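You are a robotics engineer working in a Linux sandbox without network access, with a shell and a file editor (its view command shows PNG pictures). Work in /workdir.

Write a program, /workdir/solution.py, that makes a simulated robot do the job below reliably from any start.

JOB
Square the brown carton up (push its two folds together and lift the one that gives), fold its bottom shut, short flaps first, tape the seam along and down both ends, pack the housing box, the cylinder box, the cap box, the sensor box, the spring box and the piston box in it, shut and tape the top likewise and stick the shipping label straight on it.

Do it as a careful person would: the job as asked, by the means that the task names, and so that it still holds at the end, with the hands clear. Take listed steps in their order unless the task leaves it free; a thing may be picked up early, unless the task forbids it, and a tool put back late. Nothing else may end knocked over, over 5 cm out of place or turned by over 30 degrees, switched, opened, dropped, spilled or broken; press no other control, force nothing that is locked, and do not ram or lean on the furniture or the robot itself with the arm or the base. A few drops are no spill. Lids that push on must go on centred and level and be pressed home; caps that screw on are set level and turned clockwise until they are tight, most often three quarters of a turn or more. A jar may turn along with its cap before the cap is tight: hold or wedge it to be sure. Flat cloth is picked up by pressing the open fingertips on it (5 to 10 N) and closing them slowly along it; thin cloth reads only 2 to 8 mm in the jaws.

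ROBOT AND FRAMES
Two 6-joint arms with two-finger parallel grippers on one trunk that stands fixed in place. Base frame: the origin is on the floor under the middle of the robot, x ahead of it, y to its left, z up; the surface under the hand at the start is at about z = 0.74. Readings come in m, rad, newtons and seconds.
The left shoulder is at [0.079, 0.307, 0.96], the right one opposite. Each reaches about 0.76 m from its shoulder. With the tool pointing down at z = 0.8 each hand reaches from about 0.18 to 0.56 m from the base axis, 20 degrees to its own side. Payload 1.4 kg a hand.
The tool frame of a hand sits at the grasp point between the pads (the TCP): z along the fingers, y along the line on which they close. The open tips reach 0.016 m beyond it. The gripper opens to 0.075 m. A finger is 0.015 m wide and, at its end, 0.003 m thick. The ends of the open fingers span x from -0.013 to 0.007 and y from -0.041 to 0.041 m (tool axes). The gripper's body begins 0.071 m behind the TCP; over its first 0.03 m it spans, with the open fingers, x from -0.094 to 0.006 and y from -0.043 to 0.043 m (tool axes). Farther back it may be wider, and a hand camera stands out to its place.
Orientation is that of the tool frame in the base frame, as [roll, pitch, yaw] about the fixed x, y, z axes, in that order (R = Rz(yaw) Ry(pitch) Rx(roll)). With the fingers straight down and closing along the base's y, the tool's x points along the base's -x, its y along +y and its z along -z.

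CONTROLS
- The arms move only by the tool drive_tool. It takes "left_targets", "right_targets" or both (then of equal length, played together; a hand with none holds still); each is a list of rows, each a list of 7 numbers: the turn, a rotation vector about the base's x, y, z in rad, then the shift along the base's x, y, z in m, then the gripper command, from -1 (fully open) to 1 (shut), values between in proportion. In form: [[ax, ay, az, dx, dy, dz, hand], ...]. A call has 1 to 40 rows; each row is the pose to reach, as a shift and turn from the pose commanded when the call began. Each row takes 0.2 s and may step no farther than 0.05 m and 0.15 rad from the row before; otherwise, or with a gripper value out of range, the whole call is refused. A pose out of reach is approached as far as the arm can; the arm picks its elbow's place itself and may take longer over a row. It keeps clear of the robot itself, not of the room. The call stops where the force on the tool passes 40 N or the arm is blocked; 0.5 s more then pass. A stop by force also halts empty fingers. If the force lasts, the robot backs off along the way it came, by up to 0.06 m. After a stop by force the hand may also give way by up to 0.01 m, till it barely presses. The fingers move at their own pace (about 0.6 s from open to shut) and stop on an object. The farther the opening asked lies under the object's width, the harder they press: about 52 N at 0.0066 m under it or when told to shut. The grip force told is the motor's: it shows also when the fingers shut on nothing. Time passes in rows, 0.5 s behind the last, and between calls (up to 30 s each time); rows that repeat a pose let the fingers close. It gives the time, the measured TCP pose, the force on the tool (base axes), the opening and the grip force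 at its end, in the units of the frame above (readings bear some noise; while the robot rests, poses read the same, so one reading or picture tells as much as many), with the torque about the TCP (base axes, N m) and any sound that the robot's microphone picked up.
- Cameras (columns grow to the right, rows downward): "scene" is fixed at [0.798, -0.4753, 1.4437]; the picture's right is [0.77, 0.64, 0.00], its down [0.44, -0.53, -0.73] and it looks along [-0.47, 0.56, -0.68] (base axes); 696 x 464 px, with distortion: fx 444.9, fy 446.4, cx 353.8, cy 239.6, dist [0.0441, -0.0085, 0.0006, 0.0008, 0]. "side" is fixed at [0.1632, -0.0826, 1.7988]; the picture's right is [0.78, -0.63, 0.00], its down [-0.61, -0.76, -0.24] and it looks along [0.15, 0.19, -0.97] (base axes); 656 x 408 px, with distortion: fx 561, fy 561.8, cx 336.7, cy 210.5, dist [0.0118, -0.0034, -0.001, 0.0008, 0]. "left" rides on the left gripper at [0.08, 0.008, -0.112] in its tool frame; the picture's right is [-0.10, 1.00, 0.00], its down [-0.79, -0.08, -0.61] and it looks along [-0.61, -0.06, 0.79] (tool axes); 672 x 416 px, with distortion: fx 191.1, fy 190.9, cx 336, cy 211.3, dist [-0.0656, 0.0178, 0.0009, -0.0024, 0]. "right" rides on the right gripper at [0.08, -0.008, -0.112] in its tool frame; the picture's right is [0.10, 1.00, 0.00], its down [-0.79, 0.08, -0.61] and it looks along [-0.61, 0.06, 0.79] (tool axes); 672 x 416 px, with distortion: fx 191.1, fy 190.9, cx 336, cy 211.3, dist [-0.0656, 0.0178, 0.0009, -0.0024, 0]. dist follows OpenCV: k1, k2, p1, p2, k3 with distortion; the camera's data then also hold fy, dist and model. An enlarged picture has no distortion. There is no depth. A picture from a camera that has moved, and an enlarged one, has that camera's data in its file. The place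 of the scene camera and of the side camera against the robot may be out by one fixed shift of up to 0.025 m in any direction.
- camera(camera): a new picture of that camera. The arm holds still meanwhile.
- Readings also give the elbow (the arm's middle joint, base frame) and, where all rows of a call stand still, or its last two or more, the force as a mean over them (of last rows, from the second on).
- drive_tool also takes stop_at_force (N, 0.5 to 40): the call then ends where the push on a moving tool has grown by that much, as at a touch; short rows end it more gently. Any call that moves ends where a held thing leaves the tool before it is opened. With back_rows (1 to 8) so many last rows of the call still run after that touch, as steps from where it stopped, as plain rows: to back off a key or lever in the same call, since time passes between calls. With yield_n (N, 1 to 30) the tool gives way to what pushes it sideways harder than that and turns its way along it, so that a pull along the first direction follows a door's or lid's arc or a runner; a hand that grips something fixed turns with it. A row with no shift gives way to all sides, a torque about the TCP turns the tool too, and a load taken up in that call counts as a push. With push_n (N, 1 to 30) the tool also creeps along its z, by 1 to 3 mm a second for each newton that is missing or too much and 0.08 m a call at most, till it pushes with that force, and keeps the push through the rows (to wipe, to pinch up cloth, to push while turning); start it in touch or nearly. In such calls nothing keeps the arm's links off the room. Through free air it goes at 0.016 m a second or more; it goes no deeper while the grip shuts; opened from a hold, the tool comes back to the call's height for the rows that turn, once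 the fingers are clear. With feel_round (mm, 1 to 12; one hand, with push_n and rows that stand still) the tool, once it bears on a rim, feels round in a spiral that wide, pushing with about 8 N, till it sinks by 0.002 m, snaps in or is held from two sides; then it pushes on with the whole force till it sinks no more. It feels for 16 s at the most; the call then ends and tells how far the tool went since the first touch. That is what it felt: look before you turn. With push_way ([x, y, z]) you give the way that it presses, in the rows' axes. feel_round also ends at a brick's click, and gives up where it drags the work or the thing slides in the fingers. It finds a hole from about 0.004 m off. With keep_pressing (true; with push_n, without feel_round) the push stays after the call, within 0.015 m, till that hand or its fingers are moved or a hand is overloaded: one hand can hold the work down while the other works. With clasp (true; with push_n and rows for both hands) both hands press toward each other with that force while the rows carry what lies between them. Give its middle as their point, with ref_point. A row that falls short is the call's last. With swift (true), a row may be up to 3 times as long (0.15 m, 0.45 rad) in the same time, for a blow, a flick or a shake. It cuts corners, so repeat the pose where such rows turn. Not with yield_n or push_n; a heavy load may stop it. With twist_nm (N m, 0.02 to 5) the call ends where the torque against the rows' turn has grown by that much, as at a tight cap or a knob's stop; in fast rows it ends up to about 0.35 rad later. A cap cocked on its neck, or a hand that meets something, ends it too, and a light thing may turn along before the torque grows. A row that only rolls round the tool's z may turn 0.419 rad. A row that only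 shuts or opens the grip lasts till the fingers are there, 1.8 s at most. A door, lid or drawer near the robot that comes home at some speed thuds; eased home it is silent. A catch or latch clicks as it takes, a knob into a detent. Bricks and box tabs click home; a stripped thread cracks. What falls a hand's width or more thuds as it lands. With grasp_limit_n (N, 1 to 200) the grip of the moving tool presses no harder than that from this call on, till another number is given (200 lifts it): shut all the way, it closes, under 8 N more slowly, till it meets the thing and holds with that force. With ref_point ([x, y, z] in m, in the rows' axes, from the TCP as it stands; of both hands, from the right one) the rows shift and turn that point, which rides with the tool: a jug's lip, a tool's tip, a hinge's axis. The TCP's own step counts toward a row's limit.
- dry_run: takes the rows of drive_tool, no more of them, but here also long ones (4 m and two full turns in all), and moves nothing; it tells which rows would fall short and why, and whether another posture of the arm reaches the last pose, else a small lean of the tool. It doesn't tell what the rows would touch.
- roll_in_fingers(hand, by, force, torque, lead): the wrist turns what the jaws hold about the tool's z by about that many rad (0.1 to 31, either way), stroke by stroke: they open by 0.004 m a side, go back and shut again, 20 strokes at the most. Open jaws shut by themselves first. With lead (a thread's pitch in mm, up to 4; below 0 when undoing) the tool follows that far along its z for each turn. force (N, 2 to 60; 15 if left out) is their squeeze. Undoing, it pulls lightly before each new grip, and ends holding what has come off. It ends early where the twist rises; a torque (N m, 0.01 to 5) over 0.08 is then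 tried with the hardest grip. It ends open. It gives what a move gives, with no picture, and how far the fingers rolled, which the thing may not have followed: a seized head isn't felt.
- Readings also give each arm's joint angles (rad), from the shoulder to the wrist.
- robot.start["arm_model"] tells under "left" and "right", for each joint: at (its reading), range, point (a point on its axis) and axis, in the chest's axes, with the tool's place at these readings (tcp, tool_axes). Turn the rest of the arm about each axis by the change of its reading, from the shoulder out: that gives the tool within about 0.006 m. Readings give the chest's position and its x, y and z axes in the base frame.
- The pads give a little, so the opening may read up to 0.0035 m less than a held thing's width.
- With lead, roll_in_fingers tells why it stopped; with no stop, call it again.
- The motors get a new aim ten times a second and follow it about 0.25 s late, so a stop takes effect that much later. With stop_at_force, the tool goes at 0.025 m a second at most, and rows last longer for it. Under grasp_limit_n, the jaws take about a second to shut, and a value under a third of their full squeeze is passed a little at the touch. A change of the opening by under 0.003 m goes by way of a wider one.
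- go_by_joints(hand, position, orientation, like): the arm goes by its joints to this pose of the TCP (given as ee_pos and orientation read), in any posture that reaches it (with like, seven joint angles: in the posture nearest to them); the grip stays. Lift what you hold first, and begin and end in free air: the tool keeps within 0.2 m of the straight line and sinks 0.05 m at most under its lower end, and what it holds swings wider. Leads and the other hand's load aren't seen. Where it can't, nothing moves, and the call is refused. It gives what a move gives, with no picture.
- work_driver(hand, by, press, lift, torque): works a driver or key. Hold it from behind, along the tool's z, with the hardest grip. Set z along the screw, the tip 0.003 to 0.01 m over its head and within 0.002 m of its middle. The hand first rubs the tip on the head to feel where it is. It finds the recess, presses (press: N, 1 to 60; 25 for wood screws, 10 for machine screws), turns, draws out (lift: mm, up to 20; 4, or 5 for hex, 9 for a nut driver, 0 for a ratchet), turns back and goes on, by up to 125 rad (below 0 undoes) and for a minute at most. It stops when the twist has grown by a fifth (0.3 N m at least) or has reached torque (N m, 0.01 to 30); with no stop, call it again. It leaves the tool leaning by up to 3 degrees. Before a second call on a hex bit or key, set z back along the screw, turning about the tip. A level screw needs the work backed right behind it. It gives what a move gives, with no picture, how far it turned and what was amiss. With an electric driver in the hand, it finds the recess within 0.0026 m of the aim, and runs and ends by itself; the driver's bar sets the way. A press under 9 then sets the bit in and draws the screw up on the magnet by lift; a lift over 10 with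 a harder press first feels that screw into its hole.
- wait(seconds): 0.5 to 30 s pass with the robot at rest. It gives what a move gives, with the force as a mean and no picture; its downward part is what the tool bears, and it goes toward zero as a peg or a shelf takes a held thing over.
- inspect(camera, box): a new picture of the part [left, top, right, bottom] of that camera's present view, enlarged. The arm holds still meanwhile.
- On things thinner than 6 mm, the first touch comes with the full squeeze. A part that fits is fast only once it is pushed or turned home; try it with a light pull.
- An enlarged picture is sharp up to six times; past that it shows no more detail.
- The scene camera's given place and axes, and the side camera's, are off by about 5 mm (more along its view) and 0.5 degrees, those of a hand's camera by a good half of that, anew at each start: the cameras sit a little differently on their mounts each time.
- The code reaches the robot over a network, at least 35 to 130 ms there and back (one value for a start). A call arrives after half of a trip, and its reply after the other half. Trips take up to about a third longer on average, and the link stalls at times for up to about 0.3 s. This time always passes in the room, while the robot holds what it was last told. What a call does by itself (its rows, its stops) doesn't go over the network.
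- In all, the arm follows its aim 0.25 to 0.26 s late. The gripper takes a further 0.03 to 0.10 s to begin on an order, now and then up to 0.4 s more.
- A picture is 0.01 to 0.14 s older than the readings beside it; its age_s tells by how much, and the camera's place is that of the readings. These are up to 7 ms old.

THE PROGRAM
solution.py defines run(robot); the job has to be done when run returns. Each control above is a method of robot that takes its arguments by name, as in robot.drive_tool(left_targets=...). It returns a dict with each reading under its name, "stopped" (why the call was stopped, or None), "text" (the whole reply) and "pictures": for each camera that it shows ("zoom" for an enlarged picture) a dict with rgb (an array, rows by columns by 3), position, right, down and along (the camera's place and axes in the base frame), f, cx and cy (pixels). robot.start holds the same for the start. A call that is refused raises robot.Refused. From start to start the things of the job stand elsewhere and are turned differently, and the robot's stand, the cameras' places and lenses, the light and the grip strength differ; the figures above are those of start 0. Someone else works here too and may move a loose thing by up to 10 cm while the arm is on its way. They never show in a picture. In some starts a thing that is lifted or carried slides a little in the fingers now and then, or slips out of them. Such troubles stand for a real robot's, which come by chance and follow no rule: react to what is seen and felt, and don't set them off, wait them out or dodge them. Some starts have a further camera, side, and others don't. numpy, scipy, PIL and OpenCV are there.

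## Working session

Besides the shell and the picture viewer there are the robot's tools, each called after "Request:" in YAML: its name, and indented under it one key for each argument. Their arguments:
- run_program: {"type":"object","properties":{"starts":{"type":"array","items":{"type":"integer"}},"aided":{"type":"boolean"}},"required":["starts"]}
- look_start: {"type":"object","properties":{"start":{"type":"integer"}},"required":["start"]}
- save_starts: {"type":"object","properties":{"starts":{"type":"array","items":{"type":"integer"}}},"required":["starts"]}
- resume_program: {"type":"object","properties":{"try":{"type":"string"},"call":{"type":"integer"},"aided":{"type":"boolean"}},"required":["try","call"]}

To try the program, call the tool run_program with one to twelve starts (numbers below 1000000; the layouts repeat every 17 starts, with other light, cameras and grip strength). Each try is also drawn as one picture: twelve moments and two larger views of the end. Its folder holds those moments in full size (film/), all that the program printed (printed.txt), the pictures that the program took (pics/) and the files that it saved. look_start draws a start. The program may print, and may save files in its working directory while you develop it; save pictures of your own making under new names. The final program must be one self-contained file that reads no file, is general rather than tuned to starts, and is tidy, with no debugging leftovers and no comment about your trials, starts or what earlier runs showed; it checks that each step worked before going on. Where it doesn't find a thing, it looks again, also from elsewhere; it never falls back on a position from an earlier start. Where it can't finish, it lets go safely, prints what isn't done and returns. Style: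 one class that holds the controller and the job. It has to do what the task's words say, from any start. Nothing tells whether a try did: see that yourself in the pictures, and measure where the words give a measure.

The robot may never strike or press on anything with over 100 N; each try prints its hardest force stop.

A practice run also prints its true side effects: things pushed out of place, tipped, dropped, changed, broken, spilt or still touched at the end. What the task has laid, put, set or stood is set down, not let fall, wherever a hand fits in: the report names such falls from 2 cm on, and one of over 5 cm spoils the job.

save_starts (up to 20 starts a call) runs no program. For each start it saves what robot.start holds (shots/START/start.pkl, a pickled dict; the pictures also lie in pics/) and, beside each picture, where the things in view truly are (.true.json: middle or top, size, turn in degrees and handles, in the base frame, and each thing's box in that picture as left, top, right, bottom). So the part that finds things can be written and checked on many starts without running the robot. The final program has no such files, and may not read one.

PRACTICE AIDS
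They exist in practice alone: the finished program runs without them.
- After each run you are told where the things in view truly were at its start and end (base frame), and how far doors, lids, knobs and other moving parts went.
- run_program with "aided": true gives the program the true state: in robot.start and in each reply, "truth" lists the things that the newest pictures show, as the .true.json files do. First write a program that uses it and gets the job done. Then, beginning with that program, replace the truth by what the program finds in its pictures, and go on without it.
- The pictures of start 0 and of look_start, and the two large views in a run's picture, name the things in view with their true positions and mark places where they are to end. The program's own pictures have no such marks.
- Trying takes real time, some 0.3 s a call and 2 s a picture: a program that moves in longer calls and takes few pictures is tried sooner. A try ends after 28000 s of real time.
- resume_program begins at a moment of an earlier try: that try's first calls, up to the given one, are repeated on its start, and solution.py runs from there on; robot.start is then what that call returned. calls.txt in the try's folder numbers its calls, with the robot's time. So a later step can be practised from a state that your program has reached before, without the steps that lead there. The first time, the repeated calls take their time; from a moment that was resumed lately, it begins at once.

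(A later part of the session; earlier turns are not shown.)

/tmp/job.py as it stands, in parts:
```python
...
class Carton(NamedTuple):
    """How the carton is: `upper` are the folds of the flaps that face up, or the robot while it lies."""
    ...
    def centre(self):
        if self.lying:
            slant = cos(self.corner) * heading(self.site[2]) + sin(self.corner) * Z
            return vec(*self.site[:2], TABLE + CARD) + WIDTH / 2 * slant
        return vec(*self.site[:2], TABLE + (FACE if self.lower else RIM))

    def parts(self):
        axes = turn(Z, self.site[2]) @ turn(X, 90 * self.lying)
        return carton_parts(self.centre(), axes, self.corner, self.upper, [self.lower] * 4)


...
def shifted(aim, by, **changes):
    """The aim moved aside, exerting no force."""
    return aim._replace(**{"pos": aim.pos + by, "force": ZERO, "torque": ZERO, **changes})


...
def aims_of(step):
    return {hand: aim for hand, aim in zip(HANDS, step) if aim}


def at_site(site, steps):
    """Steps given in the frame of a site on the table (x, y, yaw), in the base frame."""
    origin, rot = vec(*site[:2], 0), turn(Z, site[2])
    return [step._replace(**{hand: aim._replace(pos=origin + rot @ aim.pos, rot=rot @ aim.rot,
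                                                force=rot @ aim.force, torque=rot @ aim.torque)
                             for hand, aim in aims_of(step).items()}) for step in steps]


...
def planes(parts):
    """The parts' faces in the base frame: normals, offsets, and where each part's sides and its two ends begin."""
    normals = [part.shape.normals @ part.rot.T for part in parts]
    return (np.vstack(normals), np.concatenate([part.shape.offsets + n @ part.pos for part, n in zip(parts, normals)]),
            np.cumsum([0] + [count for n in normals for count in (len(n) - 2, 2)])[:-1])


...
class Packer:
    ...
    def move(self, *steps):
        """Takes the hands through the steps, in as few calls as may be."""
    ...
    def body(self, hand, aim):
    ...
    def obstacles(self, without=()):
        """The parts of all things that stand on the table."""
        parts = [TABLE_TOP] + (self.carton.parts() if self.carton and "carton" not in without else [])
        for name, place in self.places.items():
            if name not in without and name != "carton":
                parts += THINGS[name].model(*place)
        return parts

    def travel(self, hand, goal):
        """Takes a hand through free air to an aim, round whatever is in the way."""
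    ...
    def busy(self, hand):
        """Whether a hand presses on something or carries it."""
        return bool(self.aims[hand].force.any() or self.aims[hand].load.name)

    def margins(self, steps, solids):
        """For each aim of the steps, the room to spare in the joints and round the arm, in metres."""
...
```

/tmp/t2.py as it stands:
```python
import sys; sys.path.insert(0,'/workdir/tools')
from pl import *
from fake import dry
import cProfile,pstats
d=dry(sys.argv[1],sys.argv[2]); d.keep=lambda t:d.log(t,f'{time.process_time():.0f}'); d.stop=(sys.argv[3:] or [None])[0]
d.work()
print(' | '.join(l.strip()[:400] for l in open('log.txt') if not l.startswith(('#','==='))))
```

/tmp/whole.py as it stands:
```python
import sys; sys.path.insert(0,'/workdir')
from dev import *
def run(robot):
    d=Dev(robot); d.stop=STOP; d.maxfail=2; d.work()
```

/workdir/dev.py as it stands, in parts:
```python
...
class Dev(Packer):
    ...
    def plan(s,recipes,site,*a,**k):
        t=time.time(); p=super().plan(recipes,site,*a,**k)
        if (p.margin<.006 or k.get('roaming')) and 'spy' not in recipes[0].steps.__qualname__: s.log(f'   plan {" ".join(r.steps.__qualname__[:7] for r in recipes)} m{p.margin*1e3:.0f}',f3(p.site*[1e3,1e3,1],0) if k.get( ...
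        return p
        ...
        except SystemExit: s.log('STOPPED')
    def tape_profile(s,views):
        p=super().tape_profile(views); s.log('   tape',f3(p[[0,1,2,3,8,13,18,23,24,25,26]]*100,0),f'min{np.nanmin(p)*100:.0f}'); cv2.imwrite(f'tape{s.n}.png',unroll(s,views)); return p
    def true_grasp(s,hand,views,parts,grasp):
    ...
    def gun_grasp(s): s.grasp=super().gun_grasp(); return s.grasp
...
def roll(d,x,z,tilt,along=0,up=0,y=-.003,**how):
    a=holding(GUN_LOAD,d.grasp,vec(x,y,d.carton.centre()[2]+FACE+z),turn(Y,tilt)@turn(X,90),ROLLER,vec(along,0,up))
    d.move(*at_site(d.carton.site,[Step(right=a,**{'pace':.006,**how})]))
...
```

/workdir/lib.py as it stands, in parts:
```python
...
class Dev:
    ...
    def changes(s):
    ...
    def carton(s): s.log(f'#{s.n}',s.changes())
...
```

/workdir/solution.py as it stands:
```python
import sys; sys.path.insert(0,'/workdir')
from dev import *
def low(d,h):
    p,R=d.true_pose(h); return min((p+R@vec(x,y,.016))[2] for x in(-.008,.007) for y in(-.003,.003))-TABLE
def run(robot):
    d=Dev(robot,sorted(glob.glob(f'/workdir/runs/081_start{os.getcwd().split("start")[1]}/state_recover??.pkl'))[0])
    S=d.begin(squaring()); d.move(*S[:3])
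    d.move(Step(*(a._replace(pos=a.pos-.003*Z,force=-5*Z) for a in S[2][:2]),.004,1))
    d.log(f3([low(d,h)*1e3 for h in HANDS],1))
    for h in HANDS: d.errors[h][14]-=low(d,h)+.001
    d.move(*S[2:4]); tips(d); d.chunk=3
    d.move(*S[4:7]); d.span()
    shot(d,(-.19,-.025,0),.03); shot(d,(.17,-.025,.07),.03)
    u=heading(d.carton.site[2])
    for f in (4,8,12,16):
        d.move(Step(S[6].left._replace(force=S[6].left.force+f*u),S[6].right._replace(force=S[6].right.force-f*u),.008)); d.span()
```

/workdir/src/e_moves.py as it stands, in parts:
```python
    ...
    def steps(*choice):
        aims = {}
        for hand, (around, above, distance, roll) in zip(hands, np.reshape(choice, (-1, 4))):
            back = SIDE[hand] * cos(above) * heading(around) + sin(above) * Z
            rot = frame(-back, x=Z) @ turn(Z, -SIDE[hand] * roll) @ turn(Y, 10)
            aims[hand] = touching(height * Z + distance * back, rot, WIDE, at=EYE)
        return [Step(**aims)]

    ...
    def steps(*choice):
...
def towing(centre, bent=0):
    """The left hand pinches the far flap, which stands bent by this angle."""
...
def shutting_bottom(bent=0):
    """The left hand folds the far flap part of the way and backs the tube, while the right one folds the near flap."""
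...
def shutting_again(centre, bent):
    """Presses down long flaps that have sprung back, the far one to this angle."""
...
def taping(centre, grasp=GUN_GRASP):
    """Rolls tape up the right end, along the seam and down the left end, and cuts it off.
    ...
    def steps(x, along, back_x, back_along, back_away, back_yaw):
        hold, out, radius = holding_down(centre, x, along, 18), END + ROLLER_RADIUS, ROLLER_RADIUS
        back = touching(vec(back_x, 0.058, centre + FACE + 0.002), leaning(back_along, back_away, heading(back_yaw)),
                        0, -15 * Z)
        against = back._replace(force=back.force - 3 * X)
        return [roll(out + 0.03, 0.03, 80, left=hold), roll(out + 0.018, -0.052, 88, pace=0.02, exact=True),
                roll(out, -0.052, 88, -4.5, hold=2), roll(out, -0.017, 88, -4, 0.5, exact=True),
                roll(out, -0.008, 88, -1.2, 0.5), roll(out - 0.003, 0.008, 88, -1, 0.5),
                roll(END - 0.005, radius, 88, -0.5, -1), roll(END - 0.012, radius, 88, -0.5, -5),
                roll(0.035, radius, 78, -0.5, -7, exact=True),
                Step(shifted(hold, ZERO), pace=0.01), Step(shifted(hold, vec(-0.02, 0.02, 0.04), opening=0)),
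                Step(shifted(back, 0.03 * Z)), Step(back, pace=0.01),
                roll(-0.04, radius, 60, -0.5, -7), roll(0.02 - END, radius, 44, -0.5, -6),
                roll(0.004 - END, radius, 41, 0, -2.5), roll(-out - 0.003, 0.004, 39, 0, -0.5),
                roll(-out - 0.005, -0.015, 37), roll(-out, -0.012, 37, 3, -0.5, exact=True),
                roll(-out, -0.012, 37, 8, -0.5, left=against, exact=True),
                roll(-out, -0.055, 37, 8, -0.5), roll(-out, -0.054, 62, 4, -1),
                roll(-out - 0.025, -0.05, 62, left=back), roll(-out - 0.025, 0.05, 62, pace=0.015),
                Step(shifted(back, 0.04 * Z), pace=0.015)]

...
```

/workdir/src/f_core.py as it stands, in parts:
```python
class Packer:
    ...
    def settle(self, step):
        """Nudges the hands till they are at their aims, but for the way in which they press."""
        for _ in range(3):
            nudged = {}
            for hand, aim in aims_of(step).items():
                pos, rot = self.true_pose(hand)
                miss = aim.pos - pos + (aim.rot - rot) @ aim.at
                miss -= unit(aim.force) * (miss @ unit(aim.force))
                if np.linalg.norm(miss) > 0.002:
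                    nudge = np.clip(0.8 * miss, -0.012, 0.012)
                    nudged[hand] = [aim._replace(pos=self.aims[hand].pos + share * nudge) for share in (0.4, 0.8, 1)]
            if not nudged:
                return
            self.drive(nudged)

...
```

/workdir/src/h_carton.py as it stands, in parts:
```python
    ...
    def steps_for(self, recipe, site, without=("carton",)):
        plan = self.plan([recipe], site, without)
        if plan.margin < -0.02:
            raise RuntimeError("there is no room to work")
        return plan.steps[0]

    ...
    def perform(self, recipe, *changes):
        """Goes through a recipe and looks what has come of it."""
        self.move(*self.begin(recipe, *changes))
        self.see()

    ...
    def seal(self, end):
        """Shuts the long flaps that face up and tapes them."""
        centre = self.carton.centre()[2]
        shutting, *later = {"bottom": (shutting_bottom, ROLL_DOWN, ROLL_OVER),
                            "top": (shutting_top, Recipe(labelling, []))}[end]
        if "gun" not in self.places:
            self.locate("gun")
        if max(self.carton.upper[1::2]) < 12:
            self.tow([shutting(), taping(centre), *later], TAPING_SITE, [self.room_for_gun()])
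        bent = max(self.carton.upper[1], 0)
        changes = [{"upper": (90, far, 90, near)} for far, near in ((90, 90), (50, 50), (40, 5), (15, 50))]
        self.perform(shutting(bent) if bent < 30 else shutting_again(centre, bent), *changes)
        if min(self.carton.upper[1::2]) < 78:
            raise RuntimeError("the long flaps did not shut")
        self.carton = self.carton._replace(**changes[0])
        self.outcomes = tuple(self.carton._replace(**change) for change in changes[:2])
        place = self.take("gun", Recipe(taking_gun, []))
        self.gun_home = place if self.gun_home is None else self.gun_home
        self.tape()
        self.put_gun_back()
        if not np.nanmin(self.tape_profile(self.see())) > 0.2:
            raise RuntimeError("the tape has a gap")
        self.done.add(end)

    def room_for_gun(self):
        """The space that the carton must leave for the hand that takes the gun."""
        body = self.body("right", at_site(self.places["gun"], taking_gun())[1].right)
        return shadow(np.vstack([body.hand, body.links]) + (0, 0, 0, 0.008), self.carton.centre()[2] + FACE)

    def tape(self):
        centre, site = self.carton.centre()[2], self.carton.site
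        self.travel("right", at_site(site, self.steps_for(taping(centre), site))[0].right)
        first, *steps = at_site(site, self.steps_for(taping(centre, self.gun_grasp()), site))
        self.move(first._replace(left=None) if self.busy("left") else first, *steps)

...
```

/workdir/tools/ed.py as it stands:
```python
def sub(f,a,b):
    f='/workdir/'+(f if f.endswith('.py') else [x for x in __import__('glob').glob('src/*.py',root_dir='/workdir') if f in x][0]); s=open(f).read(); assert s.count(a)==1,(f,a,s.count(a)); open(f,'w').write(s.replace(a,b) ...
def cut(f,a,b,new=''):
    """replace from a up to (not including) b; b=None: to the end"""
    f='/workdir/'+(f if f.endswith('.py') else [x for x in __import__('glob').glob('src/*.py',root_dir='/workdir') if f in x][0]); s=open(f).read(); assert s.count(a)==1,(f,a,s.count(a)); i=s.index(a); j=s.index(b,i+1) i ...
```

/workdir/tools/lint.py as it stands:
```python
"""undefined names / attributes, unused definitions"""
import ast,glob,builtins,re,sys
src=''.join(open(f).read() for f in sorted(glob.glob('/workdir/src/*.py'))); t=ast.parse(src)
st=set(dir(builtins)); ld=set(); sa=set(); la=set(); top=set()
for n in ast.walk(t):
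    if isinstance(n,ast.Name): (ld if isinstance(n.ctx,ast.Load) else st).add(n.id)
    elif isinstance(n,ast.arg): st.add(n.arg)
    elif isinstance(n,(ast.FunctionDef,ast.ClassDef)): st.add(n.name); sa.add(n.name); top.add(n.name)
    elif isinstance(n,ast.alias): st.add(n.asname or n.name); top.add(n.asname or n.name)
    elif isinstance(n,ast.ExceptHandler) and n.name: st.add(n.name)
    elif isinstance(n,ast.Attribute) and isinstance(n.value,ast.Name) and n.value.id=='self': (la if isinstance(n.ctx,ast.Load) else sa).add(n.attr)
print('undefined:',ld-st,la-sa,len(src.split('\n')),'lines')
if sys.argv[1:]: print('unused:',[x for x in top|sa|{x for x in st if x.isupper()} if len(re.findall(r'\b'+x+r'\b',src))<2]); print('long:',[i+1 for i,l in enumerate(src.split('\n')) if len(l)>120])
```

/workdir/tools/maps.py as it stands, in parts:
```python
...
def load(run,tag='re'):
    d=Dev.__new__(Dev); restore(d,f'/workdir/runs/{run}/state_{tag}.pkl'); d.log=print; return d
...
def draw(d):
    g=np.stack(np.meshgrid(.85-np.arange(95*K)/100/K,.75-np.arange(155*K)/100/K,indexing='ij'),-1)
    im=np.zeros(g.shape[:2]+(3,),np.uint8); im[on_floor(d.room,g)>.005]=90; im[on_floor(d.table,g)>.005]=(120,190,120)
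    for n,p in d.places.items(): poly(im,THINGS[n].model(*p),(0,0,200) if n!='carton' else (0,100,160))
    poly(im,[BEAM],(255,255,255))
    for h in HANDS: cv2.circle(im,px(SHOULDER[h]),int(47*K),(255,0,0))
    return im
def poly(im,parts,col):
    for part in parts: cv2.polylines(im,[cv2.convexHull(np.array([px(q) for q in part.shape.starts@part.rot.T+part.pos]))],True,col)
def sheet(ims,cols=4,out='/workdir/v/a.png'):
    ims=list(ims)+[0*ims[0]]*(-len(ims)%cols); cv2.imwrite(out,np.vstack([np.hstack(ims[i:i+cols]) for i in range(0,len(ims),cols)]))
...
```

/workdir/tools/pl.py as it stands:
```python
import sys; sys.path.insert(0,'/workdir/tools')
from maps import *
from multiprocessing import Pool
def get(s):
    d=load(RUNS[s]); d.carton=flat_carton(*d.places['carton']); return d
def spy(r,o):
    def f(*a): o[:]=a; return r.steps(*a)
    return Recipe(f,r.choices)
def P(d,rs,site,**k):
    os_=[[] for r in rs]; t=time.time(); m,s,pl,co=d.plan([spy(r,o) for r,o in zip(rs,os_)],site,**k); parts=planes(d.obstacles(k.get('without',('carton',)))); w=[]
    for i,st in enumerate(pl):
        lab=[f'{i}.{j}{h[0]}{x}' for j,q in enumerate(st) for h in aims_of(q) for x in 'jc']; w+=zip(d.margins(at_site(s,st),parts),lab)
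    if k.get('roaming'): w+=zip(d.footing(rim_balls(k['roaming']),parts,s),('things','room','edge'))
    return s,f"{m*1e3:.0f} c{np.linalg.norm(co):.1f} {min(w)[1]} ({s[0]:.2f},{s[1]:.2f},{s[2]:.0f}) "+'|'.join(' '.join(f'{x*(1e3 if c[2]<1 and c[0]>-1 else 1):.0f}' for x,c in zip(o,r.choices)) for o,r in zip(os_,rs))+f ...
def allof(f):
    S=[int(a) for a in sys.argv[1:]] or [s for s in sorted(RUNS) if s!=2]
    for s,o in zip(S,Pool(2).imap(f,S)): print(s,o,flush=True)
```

```bash
cd /tmp && cat > /tmp/t3.py <<'E'
import sys; sys.path.insert(0,'/workdir/tools')
from pl import *
def f(s):
    d=get(s); d.log=lambda *a:0; c=d.carton=Carton(vec(.39,0,-75),90,(90,0,90,0),lying=False); z=c.centre()[2]
    R=[shutting_bottom(),taping(z),ROLL_DOWN,ROLL_OVER,towing(z)]
    site,o=P(d,R,TAPING_SITE,roaming=c,reserved=[d.room_for_gun()])
    im=draw(d); poly(im,c._replace(site=site).parts(),(0,255,255)); poly(im,[d.room_for_gun()],(255,0,255)); cv2.putText(im,str(s),(5,20),0,.7,(255,255,255),2); cv2.imwrite(f'/tmp/m{s:02}.png',im[:,60:-70])
    return o
allof(f)
sheet([cv2.imread(f) for f in sorted(glob.glob('/tmp/m??.png'))])
E
rm -f /tmp/m??.png; time python t3.py
```

```text
0 4 c2.4 1.20rc (0.37,-0.11,-54) -70 33 -1 -27 33 -92|-71 33 -35 22 -59 239|42 29 26 45|41 33 3 42|-28 25 37s
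1 10 c0.9 1.17rc (0.40,-0.12,-51) -72 28 -2 -32 30 -91|-73 29 -9 30 -54 208|37 29 27 51|40 31 8 43|-16 33 17s
3 7 c1.3 1.19lj (0.41,-0.06,-44) -71 33 -2 -27 30 -91|-70 33 -39 19 -60 238|42 30 26 51|42 32 2 42|-15 22 33s
4 9 c1.0 1.19lj (0.41,-0.12,-52) -72 30 5 -27 30 -91|-76 30 -24 29 -49 239|36 30 25 50|34 32 17 41|-28 35 17s
5 9 c1.0 1.19lj (0.40,-0.11,-50) -72 31 2 -28 31 -88|-72 31 -10 25 -57 211|39 28 27 54|41 31 6 48|-24 28 30s
6 10 c0.9 1.17rc (0.40,-0.11,-50) -72 30 1 -29 30 -91|-73 30 -27 25 -56 204|38 29 28 52|39 31 9 43|-36 27 23s
7 3 c2.3 1.19lj (0.41,-0.13,-51) -76 38 15 -20 29 -70|-71 35 -1 25 -44 219|36 33 25 38|37 35 8 31|-37 20 39s
8 9 c1.2 1.17rc (0.39,-0.12,-52) -74 29 15 -23 31 -85|-73 29 -14 26 -55 211|40 28 27 54|42 30 5 47|-14 32 35s
9 9 c1.0 1.17rc (0.41,-0.08,-46) -70 31 0 -30 30 -91|-70 32 17 26 -47 210|38 29 24 52|35 30 8 45|-25 25 36s
10 6 c2.0 1.19lj (0.40,-0.06,-45) -71 34 0 -26 31 -91|-70 34 -38 19 -60 240|44 30 25 55|43 32 3 44|3 26 42s
12 -0 c5.1 1.18rc (0.41,-0.00,-40) -71 35 1 -26 30 -88|-70 35 -52 17 -60 240|45 28 25 55|44 31 6 47|-25 17 38s
13 -1 c6.2 1.17rc (0.41,0.00,-39) -73 35 11 -20 31 -84|-70 35 28 19 -60 240|45 28 25 55|44 31 6 46|-24 18 36s
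14 9 c1.0 1.19lj (0.42,-0.05,-43) -72 31 4 -30 33 -80|-72 31 -27 21 -50 237|38 30 21 49|38 32 4 43|1 29 37s
15 4 c1.8 1.12lj (0.39,-0.15,-56) -74 30 2 -27 30 -91|-76 30 -29 30 -59 227|36 29 25 52|33 31 11 44|-49 32 40s
16 2 c2.6 1.17rc (0.41,-0.06,-43) -70 37 -4 -26 31 -91|-70 37 -60 19 -60 240|45 29 24 50|44 33 2 43|-25 18 37s
real	4m23.451s
user	8m11.446s
sys	0m0.428s
```

View /workdir/v/a.png

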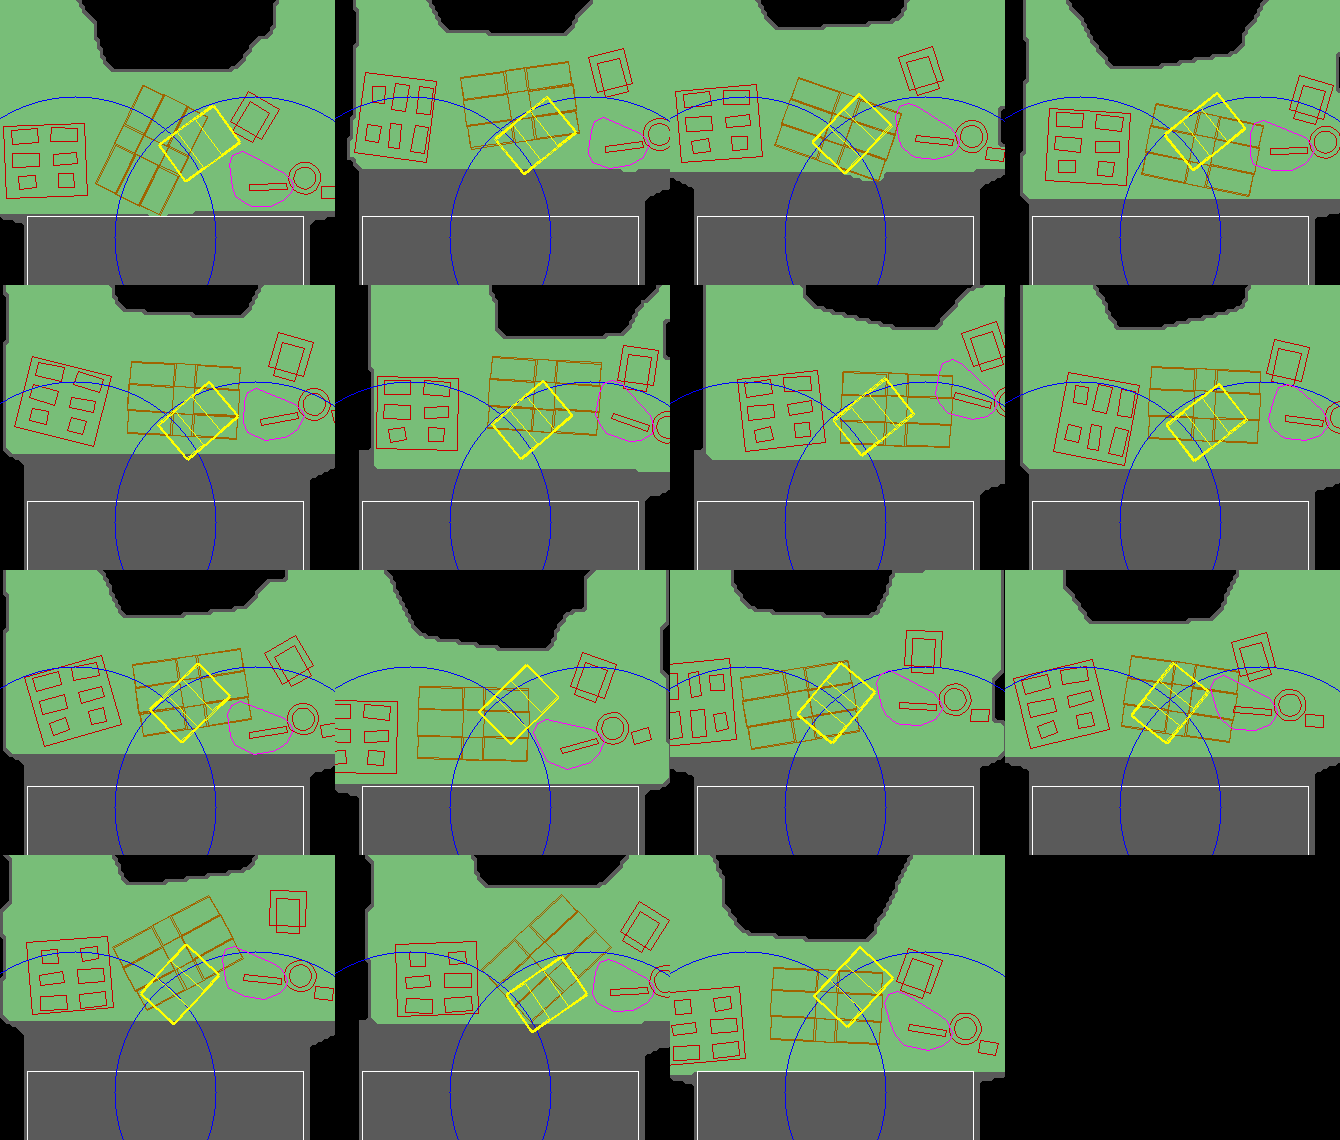

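```bash
cd /tmp && cat > /tmp/t4.py <<'E'
import sys; sys.path.insert(0,'/workdir/tools')
from pl import *
d=load('081_start64','fail174'); d.log=lambda *a:0; c=d.carton; z=c.centre()[2]
d.aims={h:a._replace(force=ZERO,load=NO_LOAD) for h,a in d.aims.items()}
print(c.site,{h:f3(np.degrees(d.errors[h][:6]),1) for h in HANDS})
for site in (c.site,vec(.41,0,-39),vec(.43,0,-36),vec(.40,-.11,-50)):
    p=d.plan([taping(z)],site); st=p.steps[0]; M=d.margins(at_site(site,st),planes(d.obstacles(['carton'])))
    lab=[f'{j}{h[0]}{x}' for j,q in enumerate(st) for h in aims_of(q) for x in 'jc']
    print(site,' '.join(f'{l}:{m*1e3:.0f}' for l,m in zip(lab,M) if m<.012))
    S=at_site(site,st); L=d.body('left',S[0].left); R=d.body('right',S[8].right)
    A,B=np.vstack([L.hand,L.links]),np.vstack([R.hand,R.links]); D=cdist(A[:,:3],B[:,:3])-A[:,3:]-B[:,3]; i,j=np.unravel_index(D.argmin(),D.shape); print(D.min(),i,len(L.hand),j,len(R.hand),A[i],B[j])
E
python t4.py; ls /workdir/runs/081_start64/film; grep -n "^16[4-9]\|^17[0-5]" /workdir/runs/081_start64/calls.txt | cut -c1-80
```

```text
[ 3.95424504e-01 -2.81904370e-03 -4.11729775e+01] {'left': '[-0.4 1.2 -0.0 1.4 -0.3 -2.4]', 'right': '[0.4 -0.9 0.2 0.6 0.8 -1.1]'}
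[ 3.95424504e-01 -2.81904370e-03 -4.11729775e+01] 0lj:12 11lj:6 15rc:10 16rc:4 17rc:-4 18rc:-3 19lj:8 19lc:-1 19rc:-1 20rc:-5 24lj:3
0.04487072220845047 29 45 51 55 [ 0.34671626 -0.00704858  1.02238078  0.014     ] [ 0.4267351  -0.03286033  1.0442271   0.028     ]
[  0.41   0.   -39.  ] 0lj:12 11lj:9 12lj:12 16rc:9 17rc:1 18rc:2 19lj:7 19lc:5 19rc:5 20rc:3 22lj:12 24lj:6
0.04430037690810425 29 45 51 55 [ 0.3620278  -0.00651115  1.022194    0.014     ] [ 0.44242714 -0.0288325   1.0442271   0.028     ]
[  0.43   0.   -36.  ] 0lj:12 12lj:11 17rc:9 18rc:11 19lj:7 20rc:11 22lj:11 24lj:10
0.043331399450514826 29 45 51 55 [ 0.38339897 -0.00971376  1.02186121  0.014     ] [ 0.46389168 -0.02709588  1.0442271   0.028     ]
[  0.4   -0.11 -50.  ] 0lj:11 9lc:12 12lj:11 17rc:10 18rc:11 19lj:9 22lj:11 24lj:11
0.04013720956025879 44 45 51 55 [ 0.36067881 -0.06509019  1.04900926  0.035     ] [ 0.42632986 -0.14449016  1.0442271   0.028     ]
00_0s.png
01_21s.png
02_55s.png
03_77s.png
04_111s.png
05_128s.png
06_188s.png
07_231s.png
08_303s.png
09_388s.png
10_502s.png
11_587s.png
164:164 474.8 s drive_tool
165:165 476.1 s drive_tool
166:166 483.7 s drive_tool
167:167 484.9 s drive_tool
168:168 486.2 s drive_tool
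169:169 487.4 s drive_tool
170:170 489.4 s drive_tool
171:171 490.3 s drive_tool
172:172 491.1 s drive_tool
173:173 492.0 s drive_tool
174:174 492.9 s drive_tool
175:175 493.7 s drive_tool
```

```bash
cd /workdir && cat tools/views.py tools/rol.py; ls runs/081_start64/pics | awk -F_ '$1>=160 && $1<=175' | tr '\n' ' '; python tools/rol.py 081_start64
```

```text
"""rebuild the views of a run: V(run,tag,calls) with the state kept under tag"""
import sys; sys.path.insert(0,'/workdir')
import os; os.makedirs('/tmp/mock',exist_ok=True); os.chdir('/tmp/mock')
from dev import *
def V(run,tag,calls):
    run='/workdir/runs/'+run; d=Dev(None,f'{run}/state_{tag}.pkl'); o=[]
    for n,c,a,r in records(run):
        if 'left_ee_pos' in r and n<=max(calls): d.readings=r
        if n in calls and c in('camera','inspect'): o.append(d.develop(a['camera'],r['pictures']['zoom' if c=='inspect' else a['camera']])); d.note(c,a,r)
    return d,o
def show(views,parts,p,r,size=400,cols=4):
    I=[crop(v,parts,p,r,size) for v in views]; I+=[0*I[0]]*(-len(I)%min(cols,len(I)))
    cv2.imwrite('/workdir/v/a.png',np.vstack([np.hstack(I[i:i+cols]) for i in range(0,len(I),cols)]))
import sys; sys.path.insert(0,'/workdir/tools')
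from views import *
for run in sys.argv[1:]:
    T={}; o=''; first=True
    for n,c,a,r in records('/workdir/runs/'+run):
        N={t['name']:t for t in r.get('truth') or []}; T.update(N); g=N.get('red tape gun')
        if g and first and g['tilt']<3: first=False; print(f3(turn(Z,-g['yaw'])@(np.array(g['handles'][0])-g['centre'])*1e3,1))
        if g and c=='drive_tool' and g['tilt']>70:
            p,t=true_roller(T); h=' '.join(re.findall('heard: (.*)',r['text']))
            o+=f' #{n}{f3(p*1e3,0)}t{t:.0f}'+h.replace('rip','r').replace('snap','S').replace(', ','')
    print(run,o[:900])
162_zoom.json 162_zoom.png 163_zoom.json 163_zoom.png 164_left.json 164_left.png 165_right.json 165_right.png 168_zoom.json 168_zoom.png 169_zoom.json 169_zoom.png 170_left.json 170_left.png 171_right.json 171_right.png [-93.2 -16.9 0.0]
081_start64  #156[155 -5 26]t81 #160[140 -6 -55]t89 #161[143 -2 -53]t89 #162[140 -6 -57]t89 #163[141 -6 -55]t89 #164[126 -7 -22]t88 #165[126 -6 -21]t88 #166[130 -10 -19]t66 #167[130 -5 -19]t64 #168[126 -4 -17]t64 #169[128 -2 -14]t61 #170[129 -2 -14]t61 #171[129 0 -14]t61 #172[129 0 -14]t61 #173[129 0 -14]t61 #174[129 0 -14]t61 #175[129 0 -14]t61 #176[143 16 9]t61 #177[143 16 9]t61
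```

```bash
cd /workdir && cat > /tmp/e.py <<'E'
import sys; sys.path.insert(0,'/workdir/tools')
from ed import *
sub('e_moves','roll(out - 0.003, 0.008, 88, -1, 0.5)','roll(out - 0.003, 0.013, 88, -1, 0.5)')
sub('e_moves','roll(END - 0.005, radius, 88, -0.5, -1)','roll(END - 0.005, radius + 0.005, 88, -0.5, hold=1)')
sub('e_moves','''[roll(out + 0.03, 0.03, 80, left=hold), roll(out + 0.018, -0.052, 88, pace=0.02, exact=True),
''','''[roll(out + 0.03, 0.03, 80, left=shifted(hold, 0.04 * Z)), Step(hold, pace=0.01),
                roll(out + 0.018, -0.052, 88, pace=0.02, exact=True),
''')
cut('h_carton','        first, *steps = at_site(site, self.steps_for(taping(centre, self.gun_grasp())','\n    def tape_profile','''        above, hold, *steps = at_site(site, self.steps_for(taping(centre, self.gun_grasp()), site))
        if not self.busy("left"):
            self.travel("left", above.left)
            self.move(hold)
        self.move(above._replace(left=None), *steps)
''')
cut('h_carton','        bent = max(self.carton.upper[1], 0)','        self.carton = self.carton._replace(**changes[0])','''        changes = [{"upper": (90, far, 90, near)} for far, near in ((90, 90), (50, 50), (90, 20), (40, 5), (15, 50))]
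        if min(self.carton.upper[1::2]) < 72:
            bent = max(self.carton.upper[1], 0)
            self.perform(shutting(bent) if bent < 30 else shutting_again(centre, bent), *changes)
        if min(self.carton.upper[1::2]) < 72:
            raise RuntimeError("the long flaps did not shut")
''')
sub('f_core','''                if np.linalg.norm(miss) > 0.002:
''','''                if np.linalg.norm(miss) > 0.05:
                    raise RuntimeError(f"something holds the {hand} hand back")
                if np.linalg.norm(miss) > 0.0016:
''')
E
python /tmp/e.py && python tools/lint.py x; cat tools/sum.py; (cat /tmp/whole.py; echo "STOP=None") > solution.py; cd /tmp; timeout 500 python /tmp/t2.py 050_start22 survey 2>&1 | tail -5
```

```text
undefined: set() {'lower', 'site', 'corner', 'upper', 'lying'} 2026 lines
unused: ['__init__']
long: [224, 1027, 1478, 1517, 1642]
"""short summary of the logs of a batch"""
import sys,glob,re
for r in sorted(glob.glob(f'/workdir/runs/{sys.argv[1]}*'),key=lambda r:int(r.split('start')[1])):
    L=open(r+'/log.txt').read().split('\n'); st=[l for l in L if l.startswith('===')]; n=int(r.split('start')[1])
    print(f'--- {r[14:]} (L{n%17})',st[-1][4:] if st else '',L[-2][:40])
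    for l in L:
        if l.startswith('FAIL'): f=re.sub(r"RuntimeError|; the commanded pose.*'|[(')]",'',l[5:])[:170]
        elif l.startswith('=== fail'): print('  #'+l.split()[3],f)
        elif re.match(r'=== (?!recover)\S+\d call',l): print('  again',l.split()[1])
Trouble: a fingertip slipped off its fold
touch left -21.8 | touch right -19.1 | span253 [-54.1 -33.2 14.0] [197.5 -24.1 37.7] | FAIL square_up RuntimeError('a fingertip slipped off its fold') square_up:1766 | fail49 4 | recover54 5 | stand_up 5 | plan tucking pinchin m12 [437 17 -86] 5s | tuck_bottom 11 | plan shuttin taping. rolling rolling towing. m9 [409 -94 -47] 28s | seal-bottom 44 | lay_down 45 | turn_upright 46 | plan stowing stowing stowing stowing stowing stowing towing. m14 [410 0 -40] 0s | plan taking_ m-7  0s | pack-housing 47 | pack-cylinder 47 | plan taking_ m1  0s | plan taking_ m6  0s | pack-cap 48 | pack-sensor 48 | plan taking_ m-24  0s | plan taking_ m-24  0s | pack-spring 48 | plan taking_ m-3  0s | pack-piston 49 | plan tucking towing. m12 [374 20 -79] 4s | tuck_top 53 | plan shuttin taping. labelli towing. m1 [454 -155 -52] 26s | plan shuttin m1  2s | plan taping. m3  2s | plan taping. m3  2s | seal-top 86 | plan taking_ m4  0s | plan labelli m6  0s | lay_label 87 | press_label 87 | park-left-right 87 | END []
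```

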